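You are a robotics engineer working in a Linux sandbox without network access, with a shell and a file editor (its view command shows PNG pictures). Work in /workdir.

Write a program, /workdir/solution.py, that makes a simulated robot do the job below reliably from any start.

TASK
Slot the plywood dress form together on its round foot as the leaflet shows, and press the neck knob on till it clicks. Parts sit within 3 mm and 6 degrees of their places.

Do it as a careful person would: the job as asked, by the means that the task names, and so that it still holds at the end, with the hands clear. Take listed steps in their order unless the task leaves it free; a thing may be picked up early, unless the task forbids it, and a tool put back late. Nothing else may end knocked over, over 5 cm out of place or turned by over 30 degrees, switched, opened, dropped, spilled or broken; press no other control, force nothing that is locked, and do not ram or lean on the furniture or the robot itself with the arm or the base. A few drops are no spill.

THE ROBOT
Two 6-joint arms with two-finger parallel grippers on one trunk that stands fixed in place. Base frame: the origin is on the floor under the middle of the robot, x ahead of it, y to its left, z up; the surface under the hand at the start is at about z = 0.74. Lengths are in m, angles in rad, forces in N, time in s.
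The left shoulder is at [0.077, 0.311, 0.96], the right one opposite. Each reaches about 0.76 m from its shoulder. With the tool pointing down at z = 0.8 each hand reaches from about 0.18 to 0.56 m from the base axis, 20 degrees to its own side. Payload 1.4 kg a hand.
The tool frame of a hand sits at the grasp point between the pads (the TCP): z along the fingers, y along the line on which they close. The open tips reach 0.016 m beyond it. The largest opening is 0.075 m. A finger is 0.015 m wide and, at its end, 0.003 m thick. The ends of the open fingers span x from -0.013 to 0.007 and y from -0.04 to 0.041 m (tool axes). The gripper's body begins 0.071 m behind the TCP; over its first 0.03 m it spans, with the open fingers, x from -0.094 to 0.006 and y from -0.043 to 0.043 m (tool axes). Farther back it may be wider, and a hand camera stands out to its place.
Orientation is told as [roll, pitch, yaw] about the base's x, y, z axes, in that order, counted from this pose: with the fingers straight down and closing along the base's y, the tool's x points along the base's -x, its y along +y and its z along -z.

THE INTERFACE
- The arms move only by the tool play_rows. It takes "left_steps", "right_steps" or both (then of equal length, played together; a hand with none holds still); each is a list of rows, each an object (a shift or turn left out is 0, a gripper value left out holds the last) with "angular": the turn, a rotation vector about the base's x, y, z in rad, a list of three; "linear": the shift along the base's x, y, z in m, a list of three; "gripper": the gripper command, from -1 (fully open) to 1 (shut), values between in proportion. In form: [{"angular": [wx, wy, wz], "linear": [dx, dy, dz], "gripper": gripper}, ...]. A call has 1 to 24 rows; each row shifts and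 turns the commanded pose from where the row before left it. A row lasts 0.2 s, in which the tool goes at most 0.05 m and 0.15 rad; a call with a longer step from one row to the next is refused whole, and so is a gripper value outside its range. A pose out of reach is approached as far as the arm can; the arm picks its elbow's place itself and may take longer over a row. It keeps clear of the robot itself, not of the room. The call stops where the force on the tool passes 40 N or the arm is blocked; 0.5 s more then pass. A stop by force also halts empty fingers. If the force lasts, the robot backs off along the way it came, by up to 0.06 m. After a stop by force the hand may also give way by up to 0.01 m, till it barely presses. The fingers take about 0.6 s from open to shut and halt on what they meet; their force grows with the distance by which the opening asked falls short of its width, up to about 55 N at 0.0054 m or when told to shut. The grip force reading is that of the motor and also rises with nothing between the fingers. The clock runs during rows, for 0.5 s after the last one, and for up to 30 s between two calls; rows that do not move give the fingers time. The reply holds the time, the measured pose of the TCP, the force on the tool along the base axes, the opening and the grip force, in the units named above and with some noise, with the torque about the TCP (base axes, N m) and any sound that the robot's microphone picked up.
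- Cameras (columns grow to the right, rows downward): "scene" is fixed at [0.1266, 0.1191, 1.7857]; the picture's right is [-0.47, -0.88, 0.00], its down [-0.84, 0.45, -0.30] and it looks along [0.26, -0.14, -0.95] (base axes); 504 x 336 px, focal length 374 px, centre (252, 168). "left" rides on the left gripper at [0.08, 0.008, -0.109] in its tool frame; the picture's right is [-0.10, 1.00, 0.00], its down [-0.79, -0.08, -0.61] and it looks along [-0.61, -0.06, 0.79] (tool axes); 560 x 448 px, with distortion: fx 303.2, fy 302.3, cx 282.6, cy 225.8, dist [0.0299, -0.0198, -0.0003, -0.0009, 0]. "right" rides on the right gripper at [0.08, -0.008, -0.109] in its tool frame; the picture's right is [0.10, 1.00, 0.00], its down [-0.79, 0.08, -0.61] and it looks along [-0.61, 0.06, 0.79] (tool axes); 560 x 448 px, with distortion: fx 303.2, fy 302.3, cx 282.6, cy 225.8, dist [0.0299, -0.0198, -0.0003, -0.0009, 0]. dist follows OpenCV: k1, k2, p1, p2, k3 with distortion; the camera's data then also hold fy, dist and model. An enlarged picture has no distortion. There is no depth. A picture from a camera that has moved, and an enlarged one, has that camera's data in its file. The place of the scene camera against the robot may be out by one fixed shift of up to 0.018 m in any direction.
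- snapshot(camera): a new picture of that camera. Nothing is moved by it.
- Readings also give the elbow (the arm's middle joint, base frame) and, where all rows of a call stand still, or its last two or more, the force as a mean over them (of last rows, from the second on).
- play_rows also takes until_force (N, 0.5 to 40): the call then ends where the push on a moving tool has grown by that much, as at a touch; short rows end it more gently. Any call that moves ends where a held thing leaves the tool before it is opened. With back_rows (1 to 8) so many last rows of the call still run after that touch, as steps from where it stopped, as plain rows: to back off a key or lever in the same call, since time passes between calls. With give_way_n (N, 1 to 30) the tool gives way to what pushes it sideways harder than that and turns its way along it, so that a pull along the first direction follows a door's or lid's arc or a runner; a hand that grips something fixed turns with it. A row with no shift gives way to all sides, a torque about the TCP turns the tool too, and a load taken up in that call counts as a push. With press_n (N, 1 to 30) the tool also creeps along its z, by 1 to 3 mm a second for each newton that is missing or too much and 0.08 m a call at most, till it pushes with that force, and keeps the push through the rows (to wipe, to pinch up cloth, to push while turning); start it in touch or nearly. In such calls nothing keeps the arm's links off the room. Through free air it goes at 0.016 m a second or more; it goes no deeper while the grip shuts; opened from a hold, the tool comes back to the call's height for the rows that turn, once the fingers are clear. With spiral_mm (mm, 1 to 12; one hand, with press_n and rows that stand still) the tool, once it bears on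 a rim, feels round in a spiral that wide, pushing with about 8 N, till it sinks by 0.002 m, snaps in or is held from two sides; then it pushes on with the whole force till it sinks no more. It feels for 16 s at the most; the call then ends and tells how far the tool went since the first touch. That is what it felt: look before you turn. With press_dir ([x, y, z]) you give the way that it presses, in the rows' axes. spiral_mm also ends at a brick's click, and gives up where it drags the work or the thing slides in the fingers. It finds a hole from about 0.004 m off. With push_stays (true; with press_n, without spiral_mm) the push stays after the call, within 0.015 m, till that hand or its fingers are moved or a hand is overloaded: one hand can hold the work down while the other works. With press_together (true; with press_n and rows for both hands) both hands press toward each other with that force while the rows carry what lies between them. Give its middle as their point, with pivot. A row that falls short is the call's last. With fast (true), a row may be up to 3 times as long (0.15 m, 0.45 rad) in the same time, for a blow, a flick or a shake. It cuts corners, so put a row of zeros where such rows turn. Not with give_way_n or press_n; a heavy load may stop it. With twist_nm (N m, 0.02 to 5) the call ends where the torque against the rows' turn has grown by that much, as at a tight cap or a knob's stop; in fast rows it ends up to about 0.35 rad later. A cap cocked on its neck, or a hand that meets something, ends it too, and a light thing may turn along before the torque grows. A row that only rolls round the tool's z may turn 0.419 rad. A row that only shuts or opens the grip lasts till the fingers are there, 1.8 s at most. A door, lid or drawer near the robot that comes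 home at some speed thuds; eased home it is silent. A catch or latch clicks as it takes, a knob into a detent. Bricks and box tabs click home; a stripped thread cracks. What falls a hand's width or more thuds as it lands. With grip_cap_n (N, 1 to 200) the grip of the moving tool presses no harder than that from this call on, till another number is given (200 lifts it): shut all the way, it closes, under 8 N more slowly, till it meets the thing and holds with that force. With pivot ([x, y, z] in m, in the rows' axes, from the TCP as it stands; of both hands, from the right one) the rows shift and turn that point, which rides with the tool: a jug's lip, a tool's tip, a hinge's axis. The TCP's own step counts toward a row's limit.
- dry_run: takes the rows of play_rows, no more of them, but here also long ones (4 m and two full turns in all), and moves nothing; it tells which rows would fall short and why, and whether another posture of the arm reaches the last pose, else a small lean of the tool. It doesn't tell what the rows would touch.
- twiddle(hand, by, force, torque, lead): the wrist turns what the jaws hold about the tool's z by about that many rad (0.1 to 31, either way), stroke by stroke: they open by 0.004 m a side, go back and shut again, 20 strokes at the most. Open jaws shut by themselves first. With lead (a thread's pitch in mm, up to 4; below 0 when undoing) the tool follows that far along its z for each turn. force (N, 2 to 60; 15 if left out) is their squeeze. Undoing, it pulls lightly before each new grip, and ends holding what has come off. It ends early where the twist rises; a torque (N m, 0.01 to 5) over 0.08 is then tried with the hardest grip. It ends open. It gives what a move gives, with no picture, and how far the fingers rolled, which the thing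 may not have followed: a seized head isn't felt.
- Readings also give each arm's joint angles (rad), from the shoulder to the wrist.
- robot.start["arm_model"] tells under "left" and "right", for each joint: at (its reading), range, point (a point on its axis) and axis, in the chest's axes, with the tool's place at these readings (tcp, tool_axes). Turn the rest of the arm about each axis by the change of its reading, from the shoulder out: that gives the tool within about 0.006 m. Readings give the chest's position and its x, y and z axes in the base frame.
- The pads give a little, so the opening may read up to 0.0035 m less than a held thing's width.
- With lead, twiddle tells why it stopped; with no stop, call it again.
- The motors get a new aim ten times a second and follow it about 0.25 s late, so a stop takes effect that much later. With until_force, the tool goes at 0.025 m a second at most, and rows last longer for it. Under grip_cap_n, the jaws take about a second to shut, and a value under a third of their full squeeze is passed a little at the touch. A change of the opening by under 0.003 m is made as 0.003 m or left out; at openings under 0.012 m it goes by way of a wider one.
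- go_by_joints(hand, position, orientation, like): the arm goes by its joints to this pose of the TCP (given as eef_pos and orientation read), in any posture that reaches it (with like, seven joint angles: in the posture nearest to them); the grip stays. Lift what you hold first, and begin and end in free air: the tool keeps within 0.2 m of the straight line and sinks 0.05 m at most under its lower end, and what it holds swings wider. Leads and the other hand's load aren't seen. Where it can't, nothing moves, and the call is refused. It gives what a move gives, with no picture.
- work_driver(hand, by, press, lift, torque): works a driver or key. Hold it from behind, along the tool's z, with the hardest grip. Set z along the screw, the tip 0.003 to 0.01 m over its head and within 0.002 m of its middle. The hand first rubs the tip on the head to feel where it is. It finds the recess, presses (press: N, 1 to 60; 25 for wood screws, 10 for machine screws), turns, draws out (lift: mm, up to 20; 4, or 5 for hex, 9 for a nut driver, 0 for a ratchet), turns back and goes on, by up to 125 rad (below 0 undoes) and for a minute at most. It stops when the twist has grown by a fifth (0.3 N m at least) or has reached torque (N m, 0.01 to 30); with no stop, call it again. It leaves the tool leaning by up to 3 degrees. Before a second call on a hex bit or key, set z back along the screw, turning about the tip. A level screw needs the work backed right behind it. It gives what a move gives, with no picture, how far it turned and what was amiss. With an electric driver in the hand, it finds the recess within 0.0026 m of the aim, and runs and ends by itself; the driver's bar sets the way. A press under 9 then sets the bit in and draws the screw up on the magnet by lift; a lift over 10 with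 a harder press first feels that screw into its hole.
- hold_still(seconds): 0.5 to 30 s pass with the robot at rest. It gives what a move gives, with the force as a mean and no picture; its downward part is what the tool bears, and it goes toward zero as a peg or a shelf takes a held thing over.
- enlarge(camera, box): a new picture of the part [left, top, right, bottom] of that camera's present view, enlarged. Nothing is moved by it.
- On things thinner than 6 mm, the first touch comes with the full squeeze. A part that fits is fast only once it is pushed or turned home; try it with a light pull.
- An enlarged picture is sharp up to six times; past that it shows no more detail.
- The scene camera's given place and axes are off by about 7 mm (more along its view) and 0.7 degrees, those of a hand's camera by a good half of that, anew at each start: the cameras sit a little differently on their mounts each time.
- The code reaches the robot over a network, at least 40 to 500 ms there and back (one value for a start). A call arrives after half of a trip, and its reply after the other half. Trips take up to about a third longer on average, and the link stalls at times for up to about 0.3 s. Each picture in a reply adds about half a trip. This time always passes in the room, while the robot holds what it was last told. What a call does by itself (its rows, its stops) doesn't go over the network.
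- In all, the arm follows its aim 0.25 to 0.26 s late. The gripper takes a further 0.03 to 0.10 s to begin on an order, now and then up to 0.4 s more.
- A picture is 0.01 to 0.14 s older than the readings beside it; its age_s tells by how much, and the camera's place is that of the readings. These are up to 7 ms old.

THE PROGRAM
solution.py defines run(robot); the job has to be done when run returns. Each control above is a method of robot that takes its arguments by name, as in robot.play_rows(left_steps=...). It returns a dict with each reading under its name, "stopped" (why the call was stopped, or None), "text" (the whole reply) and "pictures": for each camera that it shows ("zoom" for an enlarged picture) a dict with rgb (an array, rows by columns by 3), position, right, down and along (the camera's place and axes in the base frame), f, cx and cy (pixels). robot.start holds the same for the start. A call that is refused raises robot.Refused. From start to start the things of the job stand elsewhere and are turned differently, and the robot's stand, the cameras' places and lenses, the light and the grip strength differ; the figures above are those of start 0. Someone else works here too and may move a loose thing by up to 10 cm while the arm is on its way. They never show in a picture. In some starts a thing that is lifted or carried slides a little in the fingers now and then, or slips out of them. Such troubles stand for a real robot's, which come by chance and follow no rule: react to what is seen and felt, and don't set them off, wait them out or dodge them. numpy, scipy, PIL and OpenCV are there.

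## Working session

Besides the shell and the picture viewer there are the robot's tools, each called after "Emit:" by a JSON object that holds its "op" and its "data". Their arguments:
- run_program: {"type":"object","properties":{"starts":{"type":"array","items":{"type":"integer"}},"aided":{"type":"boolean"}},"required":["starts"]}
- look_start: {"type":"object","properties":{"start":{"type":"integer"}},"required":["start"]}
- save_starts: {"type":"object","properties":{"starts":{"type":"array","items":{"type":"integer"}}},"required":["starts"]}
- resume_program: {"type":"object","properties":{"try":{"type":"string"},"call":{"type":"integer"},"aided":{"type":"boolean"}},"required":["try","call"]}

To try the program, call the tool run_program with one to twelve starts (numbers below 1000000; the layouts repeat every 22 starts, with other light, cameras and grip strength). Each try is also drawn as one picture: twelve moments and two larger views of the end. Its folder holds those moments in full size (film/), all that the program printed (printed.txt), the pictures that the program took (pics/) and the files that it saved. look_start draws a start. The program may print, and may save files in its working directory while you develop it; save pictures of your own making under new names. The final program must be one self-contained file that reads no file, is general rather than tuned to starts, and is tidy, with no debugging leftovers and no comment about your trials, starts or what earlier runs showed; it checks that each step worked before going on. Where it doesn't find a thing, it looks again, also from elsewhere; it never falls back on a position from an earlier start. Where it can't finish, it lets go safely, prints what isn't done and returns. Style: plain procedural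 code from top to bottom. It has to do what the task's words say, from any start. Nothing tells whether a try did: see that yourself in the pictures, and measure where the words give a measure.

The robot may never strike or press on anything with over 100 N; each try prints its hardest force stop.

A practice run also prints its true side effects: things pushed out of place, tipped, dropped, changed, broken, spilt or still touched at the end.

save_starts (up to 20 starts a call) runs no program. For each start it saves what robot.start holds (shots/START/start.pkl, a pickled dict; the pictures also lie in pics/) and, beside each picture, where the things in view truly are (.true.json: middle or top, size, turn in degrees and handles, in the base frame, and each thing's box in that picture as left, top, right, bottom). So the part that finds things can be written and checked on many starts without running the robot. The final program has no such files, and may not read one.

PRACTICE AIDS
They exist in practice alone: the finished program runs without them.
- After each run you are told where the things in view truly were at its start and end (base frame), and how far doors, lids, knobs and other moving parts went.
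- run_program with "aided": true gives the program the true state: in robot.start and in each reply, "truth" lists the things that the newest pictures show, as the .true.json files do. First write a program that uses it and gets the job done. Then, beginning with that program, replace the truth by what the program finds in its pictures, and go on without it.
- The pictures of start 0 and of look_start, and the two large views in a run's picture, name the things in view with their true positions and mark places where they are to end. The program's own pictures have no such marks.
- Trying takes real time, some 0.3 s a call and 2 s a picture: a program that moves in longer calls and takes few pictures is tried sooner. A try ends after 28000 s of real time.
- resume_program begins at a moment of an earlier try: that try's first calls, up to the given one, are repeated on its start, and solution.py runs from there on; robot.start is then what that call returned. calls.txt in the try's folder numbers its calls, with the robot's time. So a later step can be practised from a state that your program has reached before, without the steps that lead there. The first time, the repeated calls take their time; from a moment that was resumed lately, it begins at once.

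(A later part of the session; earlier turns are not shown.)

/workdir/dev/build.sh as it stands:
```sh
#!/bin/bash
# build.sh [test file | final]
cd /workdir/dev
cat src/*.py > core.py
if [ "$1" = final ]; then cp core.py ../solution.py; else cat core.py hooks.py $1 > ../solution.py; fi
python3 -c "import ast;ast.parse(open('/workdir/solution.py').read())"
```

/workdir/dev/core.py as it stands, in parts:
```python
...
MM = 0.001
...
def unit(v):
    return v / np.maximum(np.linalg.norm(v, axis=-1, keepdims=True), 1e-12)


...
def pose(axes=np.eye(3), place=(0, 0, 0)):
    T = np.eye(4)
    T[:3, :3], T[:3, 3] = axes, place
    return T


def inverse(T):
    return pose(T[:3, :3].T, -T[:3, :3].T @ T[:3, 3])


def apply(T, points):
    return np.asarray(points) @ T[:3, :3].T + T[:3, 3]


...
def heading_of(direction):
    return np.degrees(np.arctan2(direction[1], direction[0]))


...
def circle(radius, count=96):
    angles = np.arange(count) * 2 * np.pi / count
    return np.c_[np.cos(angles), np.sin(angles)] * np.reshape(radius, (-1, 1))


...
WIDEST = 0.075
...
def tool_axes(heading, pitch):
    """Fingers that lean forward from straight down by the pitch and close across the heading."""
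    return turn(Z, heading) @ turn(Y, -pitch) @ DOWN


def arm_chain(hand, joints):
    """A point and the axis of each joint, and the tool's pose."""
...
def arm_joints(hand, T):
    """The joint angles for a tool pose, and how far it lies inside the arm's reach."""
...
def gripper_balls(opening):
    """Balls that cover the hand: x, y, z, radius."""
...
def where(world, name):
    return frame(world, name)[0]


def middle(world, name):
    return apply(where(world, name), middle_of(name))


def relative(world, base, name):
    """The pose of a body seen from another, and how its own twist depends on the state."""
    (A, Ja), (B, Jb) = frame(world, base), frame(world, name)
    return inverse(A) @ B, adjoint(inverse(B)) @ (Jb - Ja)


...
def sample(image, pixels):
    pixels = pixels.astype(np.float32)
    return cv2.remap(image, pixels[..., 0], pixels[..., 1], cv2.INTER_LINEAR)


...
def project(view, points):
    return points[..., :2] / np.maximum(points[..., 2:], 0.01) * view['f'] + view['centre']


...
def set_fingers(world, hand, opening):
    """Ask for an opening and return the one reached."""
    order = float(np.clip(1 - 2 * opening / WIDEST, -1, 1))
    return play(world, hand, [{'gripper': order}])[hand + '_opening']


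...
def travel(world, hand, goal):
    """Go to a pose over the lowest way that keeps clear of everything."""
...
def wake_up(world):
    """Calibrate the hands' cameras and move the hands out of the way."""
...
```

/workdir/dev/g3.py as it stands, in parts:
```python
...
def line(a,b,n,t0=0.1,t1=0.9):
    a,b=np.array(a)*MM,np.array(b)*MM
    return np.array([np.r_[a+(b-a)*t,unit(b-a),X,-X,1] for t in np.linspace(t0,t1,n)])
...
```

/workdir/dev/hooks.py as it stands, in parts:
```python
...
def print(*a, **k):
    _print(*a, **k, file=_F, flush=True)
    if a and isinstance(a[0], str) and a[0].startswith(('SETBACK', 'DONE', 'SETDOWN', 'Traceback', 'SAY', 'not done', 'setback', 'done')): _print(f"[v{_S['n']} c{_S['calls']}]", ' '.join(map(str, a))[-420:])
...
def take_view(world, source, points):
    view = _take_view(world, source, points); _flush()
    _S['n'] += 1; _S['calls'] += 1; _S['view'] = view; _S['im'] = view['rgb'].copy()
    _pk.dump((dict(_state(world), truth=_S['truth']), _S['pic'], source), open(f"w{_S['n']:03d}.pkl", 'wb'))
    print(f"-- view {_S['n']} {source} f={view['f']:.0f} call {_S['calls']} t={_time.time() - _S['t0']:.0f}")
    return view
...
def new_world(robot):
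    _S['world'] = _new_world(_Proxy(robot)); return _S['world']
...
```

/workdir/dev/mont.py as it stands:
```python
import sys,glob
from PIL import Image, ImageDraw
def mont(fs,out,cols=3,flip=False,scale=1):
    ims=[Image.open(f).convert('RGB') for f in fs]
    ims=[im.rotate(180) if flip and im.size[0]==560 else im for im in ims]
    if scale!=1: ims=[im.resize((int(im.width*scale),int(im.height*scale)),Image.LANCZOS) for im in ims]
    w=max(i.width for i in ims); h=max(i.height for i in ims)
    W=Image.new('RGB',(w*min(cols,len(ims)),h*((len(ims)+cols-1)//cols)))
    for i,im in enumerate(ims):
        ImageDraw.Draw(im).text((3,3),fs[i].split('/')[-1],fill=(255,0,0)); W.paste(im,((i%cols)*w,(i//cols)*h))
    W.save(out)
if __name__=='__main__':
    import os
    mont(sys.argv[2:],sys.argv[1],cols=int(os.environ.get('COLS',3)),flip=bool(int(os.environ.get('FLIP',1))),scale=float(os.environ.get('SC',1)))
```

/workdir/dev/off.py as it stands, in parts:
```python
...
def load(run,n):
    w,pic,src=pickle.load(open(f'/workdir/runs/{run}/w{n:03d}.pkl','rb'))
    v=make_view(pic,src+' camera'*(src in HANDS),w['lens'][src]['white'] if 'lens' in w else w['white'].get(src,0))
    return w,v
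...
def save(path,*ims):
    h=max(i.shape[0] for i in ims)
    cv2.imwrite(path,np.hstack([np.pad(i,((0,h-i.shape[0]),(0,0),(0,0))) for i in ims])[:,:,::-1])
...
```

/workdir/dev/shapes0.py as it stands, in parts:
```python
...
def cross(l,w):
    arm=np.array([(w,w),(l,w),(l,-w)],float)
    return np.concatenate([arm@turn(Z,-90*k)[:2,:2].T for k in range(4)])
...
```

```bash
cd /workdir/dev; cat > t9.py <<'EOF'
def _test(robot):
    world = new_world(robot); wake_up(world)
    far = np.array([[0,0,1.],[9,9,9],[-9,-9,-9]])
    set_fingers(world, 'right', WIDEST)
    travel(world, 'right', pose(tool_axes(60, 75), (0.40, -0.22, 0.98)))
    for heading, pitch, opening in ((-20, 45, 0.075), (-20, 45, 0.02), (-100, 30, 0.02), (40, 30, 0.02), (-20, 0, 0.02), (-90, 0, 0.075)):
        set_fingers(world, 'left', opening)
        try: travel(world, 'left', pose(tool_axes(heading, pitch), (0.46, 0.1, 0.86)))
        except Setback as s: print('SETBACK', s); continue
        take_view(world, 'right', np.array([(x, y, z) for x in (0.1, 0.9) for y in (0, 0.6) for z in (0.5, 1.4)]))
        take_view(world, 'scene', np.array([(x, y, z) for x in (0.25, 0.6) for y in (-0.05, 0.25) for z in (0.85, 1.05)]))
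EOF
./build.sh t9.py
```

```text
(no output)
```

Emit:
{"op": "run_program", "data": {"starts": [0]}}

```text
start 0: the program ran to its end; ended at 53 s after 29 calls; force stops 0; side effects: none; picture: runs/021_start0/film.png
truly, at the start (base frame, m): weighted round foot middle [0.468, 0.033, 0.751], turned 66.0 degrees; short skirt panel middle [0.46, 0.295, 0.799], turned -95.0 degrees; tall skirt panel middle [0.615, 0.282, 0.811], turned -95.0 degrees; wide bodice panel middle [0.544, 0.338, 0.792], turned -95.0 degrees; narrow bodice panel middle [0.536, 0.237, 0.78], turned -95.0 degrees; large hoop middle [0.615, -0.211, 0.758], turned -91.0 degrees; middle hoop middle [0.474, -0.261, 0.758], turned -91.0 degrees; small hoop middle [0.505, -0.134, 0.758], turned -91.0 degrees; neck knob middle [0.547, -0.323, 0.761], turned -170.0 degrees; cardboard base middle [0.566, -0.428, 0.745], turned 91.0 degrees; dress panel board middle [0.52, 0.29, 0.75], turned -95.0 degrees; dress hoop board middle [0.545, -0.2, 0.748], turned -91.0 degrees
truly, at the end (base frame, m): weighted round foot middle [0.468, 0.033, 0.751], turned 66.0 degrees; short skirt panel middle [0.46, 0.295, 0.799], turned -95.0 degrees; tall skirt panel middle [0.615, 0.282, 0.811], turned -95.0 degrees; wide bodice panel middle [0.544, 0.338, 0.792], turned -95.0 degrees; narrow bodice panel middle [0.536, 0.237, 0.78], turned -95.0 degrees; large hoop middle [0.615, -0.211, 0.758], turned -91.0 degrees; middle hoop middle [0.474, -0.261, 0.758], turned -91.0 degrees; small hoop middle [0.505, -0.134, 0.758], turned -91.0 degrees; neck knob middle [0.547, -0.323, 0.761], turned -170.0 degrees; dress panel board middle [0.52, 0.29, 0.75], turned -95.0 degrees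; dress hoop board middle [0.545, -0.2, 0.748], turned -91.0 degrees; cardboard base middle [0.566, -0.428, 0.745], turned 91.0 degrees; dress form leaflet middle [0.81, 0.019, 0.873], turned -91.0 degrees
views 12 calls 29 real 18 sim 51.2
```

```bash
cd /workdir/dev; cat > h1.py <<'EOF'
from off import *
import core
def overlay(n, run='021_start0', sc=1.2):
    w,v=load(run,n); im=cv2.resize(np.clip(v['rgb']**0.6*9.5,0,255).astype(np.uint8),None,fx=sc,fy=sc,interpolation=cv2.INTER_CUBIC)
    T=relative(w,v['camera'],'left')[0]; B=gripper_balls(w['reply']['left_opening'])
    J=arm_chain('left',arm_joints('left',w['told']['left'])[0])[0]
    arm=apply(inverse(w['told']['left']),np.r_[np.linspace(J[2],J[3],6),J[4:5]]); B=np.r_[B,np.c_[arm,np.full(7,.045)]]
    P=apply(T,B[:,:3])
    for (u,vv),z,r in zip(project(v,P)*sc,P[:,2],B[:,3]):
        if r>0.009: cv2.circle(im,(int(u),int(vv)),int(r*v['f']/z*sc),(255,0,0),1,cv2.LINE_AA)
        else: cv2.circle(im,(int(u),int(vv)),0,(0,255,0),-1)
    return im[::-1,::-1] if v['camera']!='scene' else im
if __name__=='__main__':
    ims=[overlay(n) for n in (1,3,5,7,9,11)]
    cv2.imwrite('/tmp/a.png',np.vstack([np.hstack(ims[:3]),np.hstack(ims[3:])])[:,:,::-1])
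EOF
python3 h1.py
```

```text
(no output)
```

View /tmp/a.png

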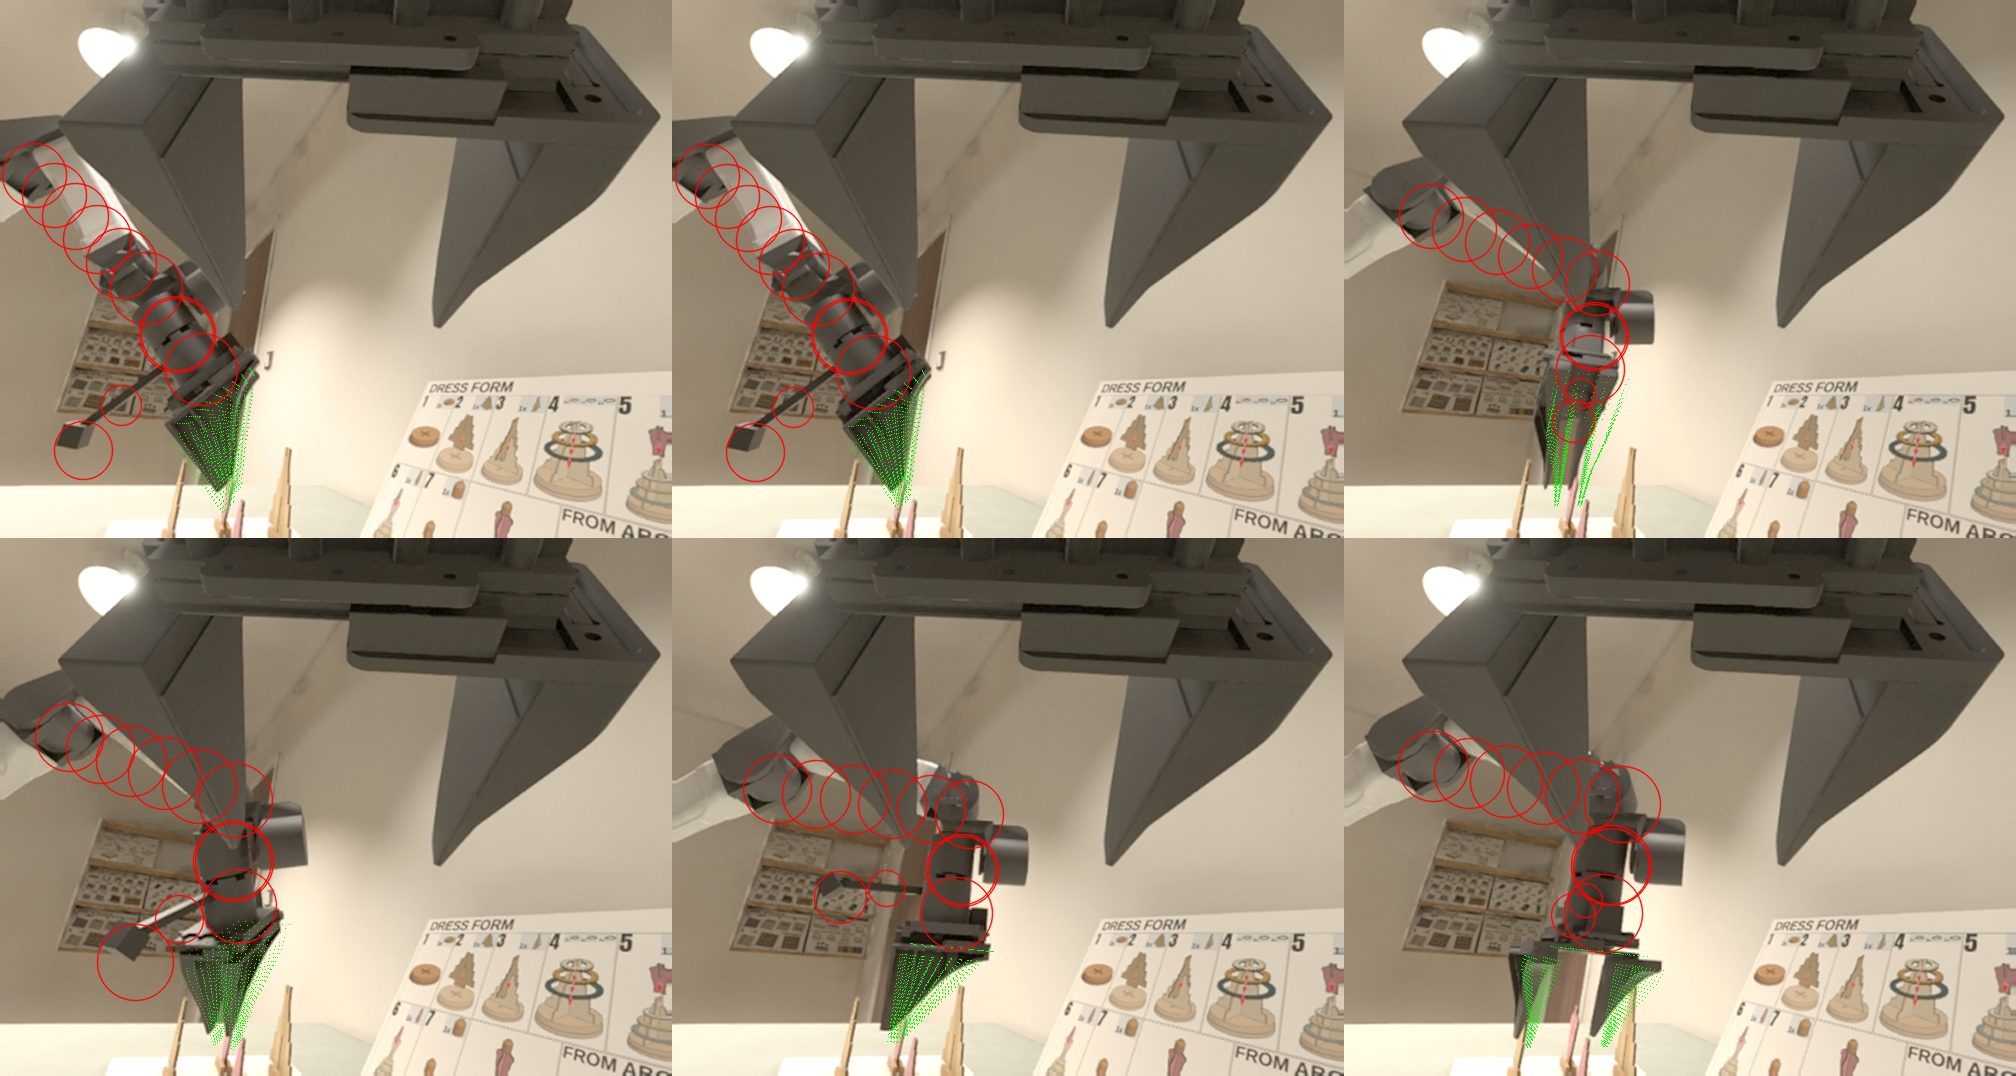

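```bash
cd /workdir/dev; cat > h2.py <<'EOF'
from off import *
for n in (252,253,254,255,256,261,262,263):
    w,v=load('019_start7',n); T=where(w,'right'); B=gripper_balls(w['reply']['right_opening']); P=apply(T,B[:,:3]); z=P[:,2]-B[:,3]
    print(n,'tcp',T[:3,3]*1000,'told',w['told']['right'][:3,3]*1000,'pitch',round(np.degrees(np.arccos(-T[2,2]))),'roll',round(np.degrees(T[2,1]),1),'finger low',round(z[B[:,3]==0].min()*1000,1),'cam',P[-4]*1000,'knob',middle(w,'knob')*1000, 'board', middle(w,'hoop board')*1000, round(heading_of(where(w,'hoop board')[:3,0])), 'cam in board', apply(inverse(where(w,'hoop board')),P[-4])*1000)
    print('   joints',arm_joints('right',w['told']['right'])[0], w['reply']['right_joint angles'])
EOF
python3 h2.py; python3 -c "
import json;print([ (t['name'],t['centre'],t.get('size')) for t in json.load(open('/workdir/shots/7/pics/000_scene.true.json'))])" 2>&1 | cut -c1-1500
```

```text
252 tcp [352.92 -24.64 802.38] told [351.5 -22.7 806. ] pitch 39 roll -0.3 finger low 789.5 cam [359.37 -29.01 950.99] knob [350.33 -20.15 760.96] board [ 553.49 -157.83  743.89] 90 cam in board [127.68 194.88 203.09]
   joints [0.43 1.02 1.31 1.15 0.94 1.06] [0.435, 1.014, 0.0, 1.318, 1.148, 0.941, 1.059]
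253 tcp [349.25 -20.41 805.02] told [343.2 -21.1 805.6] pitch 46 roll 3.5 finger low 791.3 cam [335.02   3.19 951.26] knob [352.36 -23.07 761.25] board [ 553.86 -157.44  743.89] 90 cam in board [159.4  219.75 203.36]
   joints [ 1.14  0.96  1.47  1.02  2.3  -1.17] [1.141, 0.965, 0.0, 1.473, 1.021, 2.304, -1.164]
254 tcp [347.9  -22.38 783.17] told [342.2 -20.8 782.8] pitch 47 roll 3.7 finger low 769.4 cam [333.08   2.42 929.14] knob [350.53 -23.6  759.28] board [ 552.65 -158.63  743.88] 90 cam in board [159.6  220.65 181.24]
   joints [ 1.14  1.02  1.47  0.97  2.31 -1.17] [1.145, 1.023, 0.0, 1.47, 0.97, 2.307, -1.166]
255 tcp [348.4  -21.72 775.12] told [342.9 -19.2 774.3] pitch 47 roll 3.3 finger low 761.6 cam [331.77   3.12 920.89] knob [349.81 -24.15 758.  ] board [ 552.03 -159.24  743.88] 90 cam in board [160.81 221.42 172.99]
   joints [ 1.15  1.05  1.47  0.95  2.32 -1.17] [1.148, 1.047, 0.0, 1.464, 0.948, 2.318, -1.166]
256 tcp [ 290.68 -420.24  991.61] told [ 292.6 -418.5  993.7] pitch 21 roll 0.0 finger low 977.4 cam [ 166.18 -419.58 1073.11] knob [349.56 -24.41 757.04] board [ 551.64 -159.7   743.88] 90 cam in board [-262.72  383.51  325.26]
   joints [-0.51 -0.19  1.93  1.07  1.4  -0.45] [-0.51, -0.185, 0.0, 1.934, 1.075, 1.396, -0.447]
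261 tcp [380.87  21.59 777.87] told [378.1  23.5 779.1] pitch 46 roll 0.8 finger low 765.4 cam [363.45  38.9  924.64] knob [383.29  19.15 752.85] board [ 551.2  -160.01  743.87] 90 cam in board [197.55 189.2  176.75]
   joints [ 1.11  1.18  1.12  1.08  2.31 -1.2 ] [1.114, 1.185, 0.0, 1.122, 1.075, 2.313, -1.201]
262 tcp [381.28  21.11 769.69] told [377.8  23.8 770.9] pitch 46 roll 1.1 finger low 757.0 cam [364.16  39.29 916.39] knob [383.39  19.46 752.78] board [ 551.32 -159.85  743.87] 90 cam in board [197.78 188.63 168.5 ]
   joints [ 1.11  1.21  1.11  1.07  2.31 -1.2 ] [1.115, 1.21, 0.0, 1.11, 1.068, 2.316, -1.203]
263 tcp [387.29  27.85 769.16] told [383.7  30.7 770.3] pitch 46 roll -1.8 finger low 756.6 cam [365.08  39.79 915.82] knob [383.91  17.99 755.13] board [ 551.36 -159.79  743.87] 90 cam in board [198.21 187.77 167.92]
   joints [ 1.11  1.19  1.14  0.99  2.33 -1.23] [1.114, 1.196, 0.0, 1.138, 0.99, 2.33, -1.227]
Traceback (most recent call last):
  File "<string>", line 2, in <module>
    import json;print([ (t['name'],t['centre'],t.get('size')) for t in json.load(open('/workdir/shots/7/pics/000_scene.true.json'))])
                         ~^^^^^^^^
TypeError: string indices must be integers, not 'str'
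```

```bash
cd /workdir/dev; sed -n 690,700p ../runs/019_start7/calls.txt | cut -c1-300; cat > h3.py <<'EOF'
from off import *
for n in (254,255,261,262,263):
    w,v=load('019_start7',n); T=where(w,'right'); F=np.array(w['reply']['right_contact_force']); M=np.array(w['reply']['right_wrist_torque'])
    r=np.cross(F,M)/(F@F); print(n,F,M,'line point (tool axes)',r@T[:3,:3]*1000,'dir',unit(F)@T[:3,:3], 'base', (T[:3,3]+r)*1000)
    B=gripper_balls(w['reply']['right_opening']); P=apply(T,B[:,:3]); z=P[:,2]-B[:,3]; k=z.argmin(); print('   lowest',B[k]*1000,P[k]*1000,z[k]*1000, 'elbow', w['reply']['right_elbow'])
EOF
python3 h3.py; python3 -c "
import json;d=json.load(open('/workdir/shots/7/pics/000_scene.true.json'));print(d)" | cut -c1-2500
```

```text
690 1017.0 s play_rows
691 1017.2 s enlarge
692 1019.2 s play_rows
693 1020.8 s play_rows
694 1022.5 s play_rows
695 1024.2 s play_rows
696 1025.8 s play_rows
697 1027.5 s play_rows
698 1028.6 s play_rows
699 1029.9 s play_rows
700 1031.8 s play_rows
254 [ 0.  -1.6  1.4] [-0.01  0.   -0.02] line point (tool axes) [ 2.6  -2.4   7.73] dir [ 0.78  0.62 -0.07] base [354.98 -25.48 779.63]
   lowest [-86. -37. -78.   8.] [282.48  79.76 771.45] 763.4478093587906 elbow [0.1609, -0.077, 1.0979]
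255 [-2.7 -4.9  7.3] [0.64 0.41 0.23] line point (tool axes) [-34.1  -15.72 -73.85] dir [ 0.63  0.64 -0.43] base [299.7   40.85 799.11]
   lowest [-86. -37. -78.   8.] [282.48  79.99 762.56] 754.5580564537498 elbow [0.162, -0.0729, 1.0921]
261 [-0.2 -0.8  1.1] [ 0.02  0.   -0.02] line point (tool axes) [  6.42 -12.62  -5.79] dir [ 0.75  0.55 -0.36] base [389.34  31.12 786.34]
   lowest [-86. -37. -78.   8.] [316.01 124.47 770.25] 762.2538596460456 elbow [0.177, -0.063, 1.059]
262 [-2.3 -4.2  6.7] [0.5  0.41 0.21] line point (tool axes) [-41.5   -8.48 -67.48] dir [ 0.66  0.59 -0.48] base [327.78  77.63 786.75]
   lowest [-86. -37. -78.   8.] [316.31 123.88 761.59] 753.5945918888223 elbow [0.1779, -0.0598, 1.0529]
263 [-1.6  2.6  8.9] [-0.05  0.05 -0.01] line point (tool axes) [-0.04  7.37 -1.19] dir [ 0.46 -0.14 -0.88] base [381.97  22.65 769.72]
   lowest [-86.  37. -78.   8.] [273.96  71.82 760.64] 752.6386305249883 elbow [0.177, -0.0618, 1.057]
{'time_s': 0.0, 'things': [{'name': 'weighted round foot', 'centre': [0.487, 0.07, 0.751], 'size': [0.12, 0.12, 0.022], 'yaw': 27.0, 'tilt': 0, 'foot_top_z': [0.74, 0.762], 'box': [261, 139, 291, 169]}, {'name': 'short skirt panel', 'centre': [0.449, 0.313, 0.799], 'size': [0.106, 0.004, 0.102], 'yaw': -73.0, 'tilt': 0, 'foot_top_z': [0.748, 0.85], 'box': [215, 106, 238, 124]}, {'name': 'tall skirt panel', 'centre': [0.597, 0.358, 0.811], 'size': [0.106, 0.004, 0.126], 'yaw': -73.0, 'tilt': 0, 'foot_top_z': [0.748, 0.874], 'box': [234, 71, 257, 93]}, {'name': 'wide bodice panel', 'centre': [0.511, 0.384, 0.792], 'size': [0.054, 0.004, 0.088], 'yaw': -73.0, 'tilt': 0, 'foot_top_z': [0.748, 0.836], 'box': [219, 86, 231, 99]}, {'name': 'narrow bodice panel', 'centre': [0.54, 0.287, 0.78], 'size': [0.039, 0.004, 0.064], 'yaw': -73.0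, 'tilt': 0, 'foot_top_z': [0.748, 0.812], 'box': [243, 101, 252, 110]}, {'name': 'large hoop', 'centre': [0.622, -0.167, 0.758], 'size': [0.108, 0.108, 0.004], 'yaw': -90.0, 'tilt': 0, 'foot_top_z': [0.756, 0.76], 'box': [331, 158, 359, 185]}, {'name': 'middle hoop', 'centre': [0.482, -0.219, 0.758], 'size': [0.086, 0.086, 0.004], 'yaw': -90.0, 'tilt': 0, 'foot_top_z': [0.756, 0.76], 'box': [319, 195, 342, 218]}, {'name': 'small hoop', 'centre': [0.512, -0.092, 0.758], 'size': [0.064, 0.064, 0.004], 'yaw': -90.0, 'tilt': 0, 'foot_top_z': [0.756, 0.76], 'box': [303, 169, 319, 185]}, {'name': 'neck knob', 'centre': [0.363, -0.184, 0.753], 'size': [0.026, 0.026, 0.027], 'yaw': 105.0, 'tilt': 180, 'foot_top_z': [0.74, 0.767], 'box': [298, 219, 306, 226]}, {'name': 'cardboard base', 'centre': [0.539, -0.407, 0.745], 'size': [0.106, 0.238, 0.01], 'yaw': 100.0, 'tilt': 0, 'foot_top_z': [0.74, 0.75], 'box': [350, 201, 405, 265]}, {'name': 'dress panel board', 'centre': [0.506, 0.331, 0.75], 'size': [0.25, 0.28, 0.02], 'yaw': -73.0, 'tilt': 0, 'foot_top_z': [0.74, 0.76], 'box': [191, 69, 276, 150]}, {'name': 'dress hoop board', 'centre': [0.552, -0.157, 0.748], 'size': [0.25, 0.28, 0.016], 'yaw': -90.0, 'tilt': 0, 'foot_top_z': [0.74, 0.756], 'box': [281, 137, 378, 232]}]}
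```

View /workdir/runs/019_start7/film/10_1099s.png

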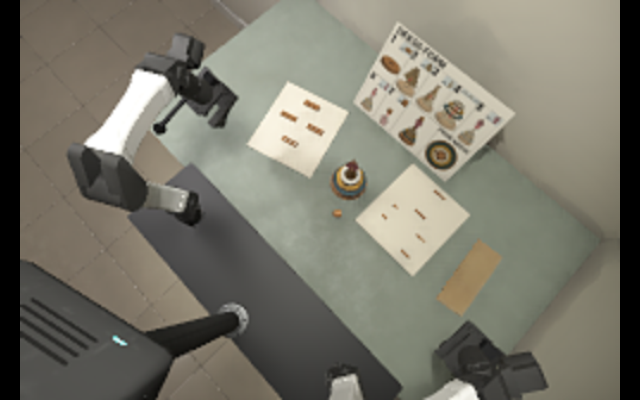

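```bash
cd /workdir/dev; sed -n 1700,1722p ../runs/019_start7/printed.txt | cut -c1-150; cat > h4.py <<'EOF'
from off import *
def ortho(n, plane, run='021_start0', k=4):
    # resample the picture onto a plane of the left tool
    w,v=load(run,n); T=relative(w,v['camera'],'left')[0]
    g=np.mgrid[-230:40:1/k,-140:130:1/k]*MM; z,a=g
    P=np.dstack([a,0*a+plane,z]) if n in (9,1,3) else np.dstack([0*a+plane,a,z])
    im=sample(np.clip(v['rgb']**0.55*13,0,255).astype(np.float32),project(v,apply(T,P))).astype(np.uint8).copy()
    for t in range(-220,40,20): cv2.line(im,(0,(t+230)*k),(12,(t+230)*k),(255,0,0)); cv2.putText(im,str(t),(14,(t+230)*k+4),0,0.4,(255,0,0))
    for t in range(-140,130,20):
        cv2.putText(im,str(t),((t+140)*k-10,12),0,0.4,(255,0,0))
        for u in range(-220,40,20): cv2.circle(im,((t+140)*k,(u+230)*k),1,(255,0,0),-1)
    print(n,inverse(T)[:3,3]*1000)
    return im
save('/tmp/a.png',ortho(9,-0.02,k=3),ortho(11,0,k=3))
EOF
python3 h4.py
```

```text
FIT knob 0.97
   play right 65 rows [ 91.77  23.13 202.38]  at [461.8  46.8 930.5] F [-2.7, -3.1, -0.6] open 0.0212  ['stops so far: 1, the hardest at 40 N'] ['stop
   play right 11 rows [13.33  7.11 41.64]  at [474.3  55.3 975.7] F [-0.6, -0.7, 0.7] open 0.0212  ['stops so far: 1, the hardest at 40 N'] ['stops so
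   play left 14 rows [ 151.43 -244.93   43.71]  at [ 440.5  177.7 1032.4] F [1.3, 0.0, 1.3] open 0.075  ['stops so far: 1, the hardest at 40 N'] ['sto
-- view 264 left f=925 call 743 t=751
   saw  knob n1 sup 0.89 col 0.69 share 0.89 off [-0.65 -1.77  6.88] [ 0.61 -2.17  0.34]
   saw  wide bodice n1 sup 0.93 col 0.99 share 0.60 off [-0.4   0.28  0.02] [ 0.75 -0.46  0.5 ]
   saw  narrow bodice n1 sup 0.96 col 1.00 share 0.56 off [ 0.31 -0.01  0.89] [ 0.21  0.12 -0.11]
-- view 265 right f=548 call 744 t=753
   saw  knob n1 sup 0.85 col 0.42 share 0.62 off [-0.13  0.68 -0.06] [ 0.81 -0.03 -0.2 ]
   saw  wide bodice n1 sup 0.94 col 0.98 share 0.42 off [-0.23  0.05  0.11] [0.82 1.11 0.22]
   saw  narrow bodice n1 sup 0.93 col 1.00 share 0.69 off [0.32 0.13 0.6 ] [ 0.11 -0.07  0.01]
   TRUE-ERR (part axes) [-0.74 -0.48  0.6 ] true rel [ 2.78  0.81 73.96] tilts 2 0
LOWER knob 0 16 h 29.1 aside 0.81 angle 2.12
   play right 6 rows [  1.07   0.08 -12.45]  at [475.4  55.8 962. ] F [0.1, -0.9, 0.8] open 0.021  ['stops so far: 1, the hardest at 40 N'] ['stops so
   play right 6 rows [-0.15 -0.51  1.11]  at [475.5  55.7 962.9] F [5.3, 5.0, 1.6] open 0.021  ['stops so far: 1, the hardest at 40 N'] ['stops so far
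-- view 266 left f=1093 call 747 t=756
   saw  knob n1 sup 0.89 col 0.80 share 0.88 off [ 0.2   0.36 -0.31] [-0.36 -0.38 -1.21]
   saw  wide bodice n1 sup 0.91 col 1.00 share 0.44 off [-0.2   0.08 -0.23] [ 0.28 -0.11 -0.11]
   saw  narrow bodice n1 sup 1.00 col 1.00 share 0.46 off [-0.03  0.05  0.58] [ 0.29 -0.2  -0.08]
-- view 267 right f=630 call 748 t=758
   saw  knob n3 sup 0.83 col 0.44 share 0.63 off [0.17 0.26 0.06] [ 0.41 -0.01 -0.07]
   saw  wide bodice n1 sup 0.96 col 1.00 share 0.41 off [-0.04 -0.1   0.15] [0.28 0.14 0.08]
9 [ -36.23 -442.78  -69.57]
11 [-430.18 -120.07  -78.2 ]
```

View /tmp/a.png

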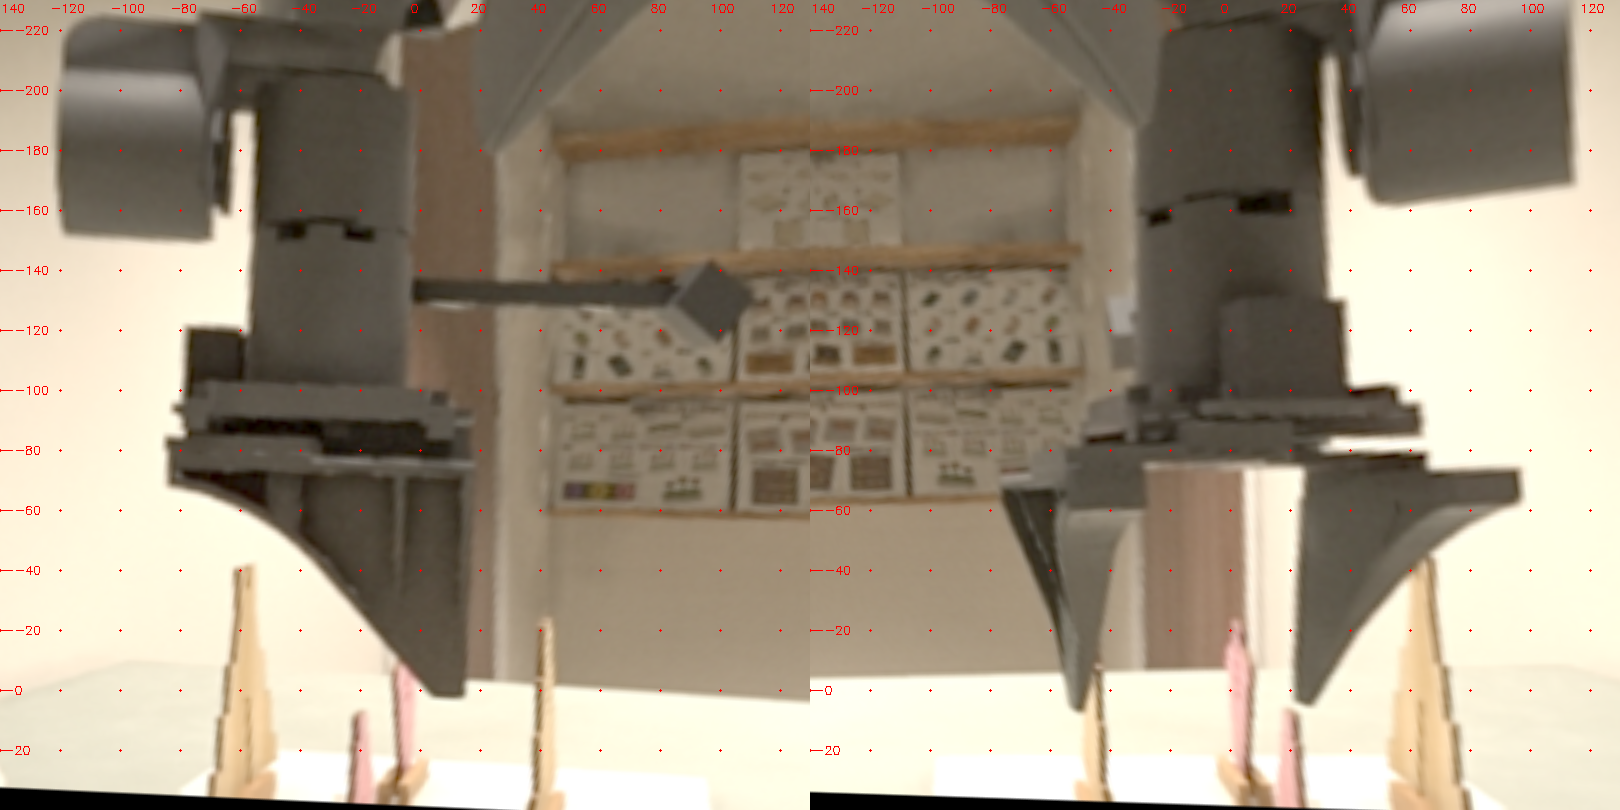

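```bash
cd /workdir/dev; cat > lead.py <<'EOF'
import re,sys,numpy as np
np.set_printoptions(precision=1,suppress=True,linewidth=200)
for f in sys.argv[1:]:
    last={};lead={'left':np.zeros(3),'right':np.zeros(3)};L=[];ctx=''
    for i,l in enumerate(open(f)):
        if l[:1].isupper(): ctx=l.strip()[:40]
        m=re.match(r'\s+play (\w+) (\d+) rows \[(.*?)\] (\S*) at \[(.*?)\] F \[(.*?)\]',l)
        if not m: continue
        h=m[1];s=np.array(m[3].split(),float);p=np.array(m[5].split(),float)
        if h in last: lead[h]=lead[h]+s-(p-last[h])
        if 'stopped' in l: lead[h]*=0
        last[h]=p; L.append((i,h,*lead[h],ctx))
    A=np.array([x[2:5] for x in L]); print(f,'pct z',np.percentile(A[:,2],[0,1,5,50,95,99,100]),'xy',np.percentile(np.hypot(A[:,0],A[:,1]),[50,95,99,100]))
    print([ (x[0],x[1][0],round(x[4]),x[5][:22]) for x in L if x[4]<-7][:14])
EOF
python3 lead.py ../runs/019_start{0,1,2,3}/printed.txt; sed -n 200,310p ../runs/019_start0/printed.txt | grep -E "LOWER|play|TRUE" | cut -c1-150
```

```text
../runs/019_start0/printed.txt pct z [-7.1 -4.5 -4.  -0.9  3.7  5.3  5.9] xy [2.  3.1 3.8 4.2]
[(353, 'l', -7, 'LOWER tall skirt 2 61 ')]
../runs/019_start1/printed.txt pct z [-43.  -35.8 -19.1  -2.5   2.    3.8   5.3] xy [ 1.8  4.6 14.5 18.3]
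[(636, 'r', -7, 'LOWER small hoop 2 9 h'), (651, 'r', -8, 'LOWER small hoop 3 0 h'), (735, 'l', -7, 'LOWER wide bodice 1 16'), (888, 'r', -13, "PLAN knob ('right', (1"), (891, 'r', -22, "PLAN knob ('right', (1"), (892, 'r', -29, "PLAN knob ('right', (1"), (893, 'r', -28, "PLAN knob ('right', (1"), (894, 'r', -28, "PLAN knob ('right', (1"), (895, 'r', -28, "PLAN knob ('right', (1"), (896, 'r', -29, "PLAN knob ('right', (1"), (897, 'r', -25, "PLAN knob ('right', (1"), (929, 'r', -10, "PLAN knob ('right', (5"), (932, 'r', -17, "PLAN knob ('right', (5"), (933, 'r', -24, "PLAN knob ('right', (5")]
../runs/019_start2/printed.txt pct z [-13.7  -6.7  -4.   -1.1   3.8   5.6   5.8] xy [2.1 3.3 3.6 4. ]
[(67, 'l', -7, 'LOWER short skirt 0 16'), (190, 'l', -8, 'LOWER short skirt 0 16'), (351, 'l', -14, 'LOWER tall skirt 4 16 ')]
../runs/019_start3/printed.txt pct z [-13.8  -6.5  -3.4  -0.8   4.4   6.1   7.2] xy [2.1 3.5 4.2 4.7]
[(63, 'l', -8, 'LOWER short skirt 0 16'), (248, 'l', -14, 'LOWER tall skirt 4 16 '), (268, 'l', -14, 'LOWER tall skirt 4 16 ')]
   TRUE-ERR (part axes) [0.42 0.31 0.11] true rel [ 0.25 -0.07 48.  ] tilts 0 2
LOWER tall skirt 3 38 h 36.1 aside 0.60 angle 0.50
   play left 5 rows [ -1.39  -0.24 -20.11]  at [469.8  32.  900.9] F [1.0, -0.3, -0.1] open 0.0246   
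   TRUE-ERR (part axes) [-0.17  0.24 -0.12] true rel [ 0.44 -0.18 31.  ] tilts 1 1
LOWER tall skirt 4 16 h 18.9 aside 0.28 angle 0.26
   play left 4 rows [ -0.15  -0.72 -19.84]  at [469.   31.4 885.7] F [0.2, 0.4, 0.5] open 0.0246   
   TRUE-ERR (part axes) [0.58 0.37 0.1 ] true rel [-0.62 -0.15 16.02] tilts 1 1
LOWER tall skirt 5 0 h 4.1 aside 0.48 angle 0.61
   play left 4 rows [ 0.15  0.72 19.84]  at [469.9  32.  897.3] F [-0.5, 0.0, -1.2] open 0.0246   
   TRUE-ERR (part axes) [-0.06  0.42 -0.01] true rel [ 0.36  0.03 27.  ] tilts 1 1
LOWER tall skirt 4 16 h 15.0 aside 0.58 angle 0.22
   play left 4 rows [ -0.4   -0.38 -16.03]  at [469.4  32.6 888.3] F [6.8, -2.1, 0.4] open 0.0246   
   TRUE-ERR (part axes) [-0.23  0.55 -0.22] true rel [ 0.37 -0.02 18.  ] tilts 1 1
LOWER tall skirt 5 0 h 5.8 aside 0.63 angle 0.20
   play left 4 rows [ 0.4   0.38 16.03]  at [469.7  32.5 897.9] F [0.4, -0.6, -0.6] open 0.0246   
   TRUE-ERR (part axes) [-0.1   0.35 -0.47] true rel [ 0.39  0.03 28.  ] tilts 1 1
LOWER tall skirt 4 16 h 15.5 aside 0.50 angle 0.32
   play left 4 rows [ -0.5   -0.27 -16.57]  at [469.2  31.6 888.7] F [-5.1, 2.1, -0.5] open 0.0246   
   TRUE-ERR (part axes) [ 0.44  0.04 -0.14] true rel [-0.59 -0.14 19.02] tilts 1 1
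LOWER tall skirt 5 0 h 6.9 aside 0.08 angle 0.24
   play left 4 rows [ 0.5   0.27 16.57]  at [469.8  32.2 897.3] F [-0.4, -0.2, -0.6] open 0.0246   
   TRUE-ERR (part axes) [-0.15  0.3   0.18] true rel [ 0.4   0.03 27.  ] tilts 1 1
LOWER tall skirt 4 16 h 15.2 aside 0.44 angle 0.29
   play left 4 rows [ -0.38  -0.25 -16.22]  at [469.5  32.2 888.6] F [0.1, 0.2, 0.4] open 0.0246   
   TRUE-ERR (part axes) [ 0.46  0.1  -0.21] true rel [-0.54 -0.16 19.02] tilts 1 1
LOWER tall skirt 5 0 h 6.8 aside 0.24 angle 0.39
   play left 4 rows [ 0.38  0.25 16.22]  at [469.8  32.1 897.1] F [0.2, -0.4, -0.9] open 0.0246   
   TRUE-ERR (part axes) [-0.17  0.16 -0.22] true rel [ 0.42  0.03 27.  ] tilts 1 1
LOWER tall skirt 4 16 h 14.8 aside 0.34 angle 0.27
   play left 4 rows [ -0.31  -0.1  -15.83]  at [469.4  32.1 888.4] F [-2.4, 0.5, -0.4] open 0.0246   
   TRUE-ERR (part axes) [ 0.42  0.15 -0.36] true rel [-0.53 -0.15 19.02] tilts 1 1
LOWER tall skirt 5 0 h 6.7 aside 0.21 angle 0.40
   play left 4 rows [ 0.31  0.1  15.83]  at [469.9  33.1 897.1] F [-1.3, 0.7, -1.9] open 0.0246   
   play left 15 rows [ -0.11   1.24 100.75]  at [ 469.    33.9 1002.4] F [-6.6, 2.2, -3.2] open 0.0246   
   play right 30 rows [ -53.77 -400.15   84.11]  at [ 302.8 -417.6  992.7] F [2.2, -0.2, 0.7] open 0.0751   
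```

```bash
cd /workdir/runs; sed -n 860,873p 019_start0/printed.txt | cut -c1-170; sed -n 902,917p 019_start0/printed.txt | cut -c1-170;  sed -n 1115,1121p 019_start2/printed.txt | cut -c1-170; sed -n 1145,1172p 019_start2/printed.txt | cut -c1-170; cd 019_start0;  FLIP=0 COLS=4 SC=0.7 python3 /workdir/dev/mont.py /tmp/m.png v150.jpg v151.jpg v152.jpg v155.jpg v158.jpg ../019_start2/v191.jpg ../019_start2/v194.jpg ../019_start2/v195.jpg
```

```text
PLAN narrow bodice ('left', (55, 0)) 0.79 1.0 heading -6 tilt 0
   play left 1 rows [0. 0. 0.] -0.01333333333333342 at [292.2 430.5 993.1] F [-0.7, -1.0, -1.0] open 0.0378   
   play left 19 rows [ 239.15 -198.37 -140.37]  at [530.7 232.7 855.5] F [1.9, 0.6, 0.1] open 0.0378   
-- view 150 left f=1019 call 325 t=408
   saw  narrow bodice n1 sup 0.99 col 1.00 share 0.83 off [-0.18 -0.14  0.05] [ 0.14 -0.3   0.29]
   play left 4 rows [  0.64  -0.74 -22.66]  at [532.4 231.7 832.6] F [-1.0, -0.1, 0.7] open 0.0378   
-- view 151 left f=755 call 327 t=409
   saw  narrow bodice n1 sup 0.98 col 1.00 share 1.00 off [ 0.2  -0.13 -0.21] [-0.26  0.04 -0.14]
   play left 3 rows [ -1.24  -0.22 -20.04]  at [530.5 232.  811.2] F [-1.7, 0.0, 1.3] open 0.0378   
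-- view 152 left f=700 call 329 t=411
   saw  narrow bodice n1 sup 0.99 col 0.99 share 1.00 off [ 0.24 -0.08 -0.47] [0.96 0.14 0.01]
   play left 1 rows [0. 0. 0.] 1.0 at [530.3 231.6 811.3] F [0.4, 0.0, -0.4] open 0.0224   
   play left 1 rows [0. 0. 0.] -0.01333333333333342 at [530.2 231.  811.3] F [0.1, -0.6, 0.8] open 0.0375   
SETBACK the fingers did not close on the narrow bodice as they should
PLAN narrow bodice ('left', (55, 0)) 0.78 1.0 heading -6 tilt 0
   play left 1 rows [0. 0. 0.] -0.01333333333333342 at [292.6 428.8 988.3] F [0.3, -0.8, -0.7] open 0.0375   
   play left 19 rows [ 238.95 -196.53 -135.53]  at [531.7 233.5 855.6] F [-2.0, 0.7, 1.5] open 0.0375   
-- view 156 left f=1029 call 350 t=431
   saw  narrow bodice n1 sup 1.00 col 1.00 share 0.83 off [-0.11  0.08  0.02] [-0.28 -0.24  0.03]
   play left 4 rows [ -0.25  -1.52 -22.94]  at [531.8 231.7 833.3] F [0.1, 0.5, 1.9] open 0.0375   
-- view 157 left f=763 call 352 t=432
   saw  narrow bodice n1 sup 0.98 col 1.00 share 1.00 off [ 0.12 -0.04 -0.12] [-0.13 -0.03  0.01]
   play left 3 rows [ -0.48   0.04 -20.72]  at [531.5 231.6 812.5] F [-1.2, 0.9, 1.8] open 0.0375   
-- view 158 left f=694 call 354 t=434
   saw  narrow bodice n1 sup 0.99 col 0.99 share 1.00 off [ 0.21 -0.06 -0.41] [ 0.6  -0.2   0.14]
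   play left 1 rows [0. 0. 0.] 1.0 at [531.1 231.6 812.2] F [-1.1, 0.5, 0.5] open 0.0146   
   play left 6 rows [ 0.26  0.2  40.22]  at [528.7 231.6 847.3] F [-2.9, 1.4, 0.4] open 0.0146   
-- view 159 left f=654 call 357 t=436
   saw  narrow bodice n1 sup 0.98 col 1.00 share 0.90 off [-1.07 -0.08  0.09] [-0.78 -1.16  0.19]
FIT narrow bodice 0.9
PLAN knob ('right', (40, 0)) 0.83 0.85 heading -17 tilt 1
   play right 1 rows [0. 0. 0.] -0.28 at [ 300.  -424.3  991. ] F [0.1, 0.0, -0.8] open 0.048   
   play right 23 rows [ 163.47  233.2  -181.23]  at [ 463.5 -190.5  812. ] F [-1.1, -0.3, 1.4] open 0.048   
-- view 191 right f=1190 call 410 t=510
   MISS knob n3 sup 0.07 col 0.38 share 0.90 off [-0.64  3.89  3.88] [11.24 -5.08 10.1 ]
SETBACK the knob is not where it was
   play right 20 rows [-164.28 -234.52  180.54]  at [ 298.3 -425.7  989.9] F [2.3, 0.3, 0.9] open 0.048   
   play right 28 rows [-104.79 -389.76   62.27]  at [ 299.2 -425.3  988.5] F [1.5, 0.0, -0.1] open 0.075   
   play right 20 rows [ 59.74 220.7  -95.64]  at [ 359.8 -204.4  896.9] F [1.1, 0.8, 1.2] open 0.075   
-- view 194 right f=1361 call 425 t=525
   MISS knob n3 sup 0.09 col 0.03 share 1.00 off [-2.27 -4.95 -3.26] [12.55 -7.61  3.46]
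   play left 1 rows [0.68 0.39 4.19]  at [300.7 424.9 995.2] F [-0.8, -0.7, -1.5] open 0.0748   
   play right 6 rows [12.17  2.02 28.11]  at [ 370.1 -202.1  923.2] F [-4.1, -1.0, -2.1] open 0.075   
-- view 195 right f=508 call 428 t=527
   saw  foot n1 sup 0.85 col 0.79 share 0.22 off [-0.07  0.06  0.11] [ 0.03 -0.6  -0.84]
   saw  large hoop n1 sup 1.02 col 0.95 share 0.23 off [ 0.21  0.2  -0.05] [ 0.42 -0.17  0.3 ]
   saw  middle hoop n1 sup 0.93 col 0.98 share 0.19 off [ 0.04 -0.3  -0.02] [-0.29 -0.11  0.28]
   saw  small hoop n1 sup 0.97 col 1.00 share 0.09 off [ 0.06 -0.03  0.19] [-0.02 -0.16 -0.09]
   saw  hoop board n1 sup 0.99 col 0.94 share 0.95 off [ 0.01 -0.11 -0.04] [-0.85 -0.54 -0.68]
   no knob [(0.0, 0.0, 0.0), (0.0, 0.0, 0.0), (0.0, 0.0, 0.0), (0.0, 0.0, 0.0), (0.0, 0.0, 0.0), (0.0, 0.0, 0.0), (0.57, 0.84, 1.0), (0.0, 0.0, 0.0)] 1.4s
   play left 1 rows [-0.17  0.55 -0.1 ]  at [300.5 425.7 995.2] F [-1.7, -1.4, -2.0] open 0.0748   
   play right 6 rows [-77.01  -4.08   3.12]  at [ 294.6 -206.5  926. ] F [1.6, 0.7, 0.3] open 0.075   
-- view 196 right f=504 call 431 t=531
   saw  foot n1 sup 0.95 col 0.89 share 0.23 off [ 0.15 -0.07  0.15] [-0.48  1.91  1.07]
   saw  large hoop n1 sup 0.84 col 1.00 share 0.25 off [ 0.05 -0.05 -0.49] [-0.3   0.13  0.31]
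   saw  hoop board n1 sup 1.00 col 0.93 share 0.72 off [-0.03  0.11  0.05] [ 0.14 -0.5   0.  ]
   FOUND knob [(0.79, 0.86, 1.0), (0.0, 0.0, 0.0), (0.79, 0.82, 1.0), (0.66, 0.83, 1.0), (0.81, 0.83, 1.0), (0.0, 0.0, 0.0), (0.71, 0.8, 1.0), (0.61, 0.88, 1.0)] 1.0s [ 5
   play right 21 rows [   4.58 -218.67   66.54]  at [ 297.9 -424.2  990.6] F [0.0, 1.3, -2.0] open 0.075   
PLAN knob ('right', (45, 0)) 0.89 0.93 heading 6 tilt 5
   play right 1 rows [0. 0. 0.] -0.28 at [ 298.2 -424.2  991.5] F [-0.2, 1.8, -0.3] open 0.048   
   play right 19 rows [ 223.83  218.77 -179.21]  at [ 522.6 -206.5  816.4] F [-0.8, -0.1, 1.2] open 0.048   
-- view 197 right f=1116 call 435 t=539
   saw  knob n1 sup 0.91 col 0.96 share 1.00 off [ 0.86 -4.14 -9.73] [-1.19 -0.07  0.52]
   play right 4 rows [ -3.11   1.09 -23.28]  at [ 519.2 -205.1  792.1] F [-0.2, -0.4, 1.0] open 0.048   
-- view 198 right f=1236 call 437 t=540
```

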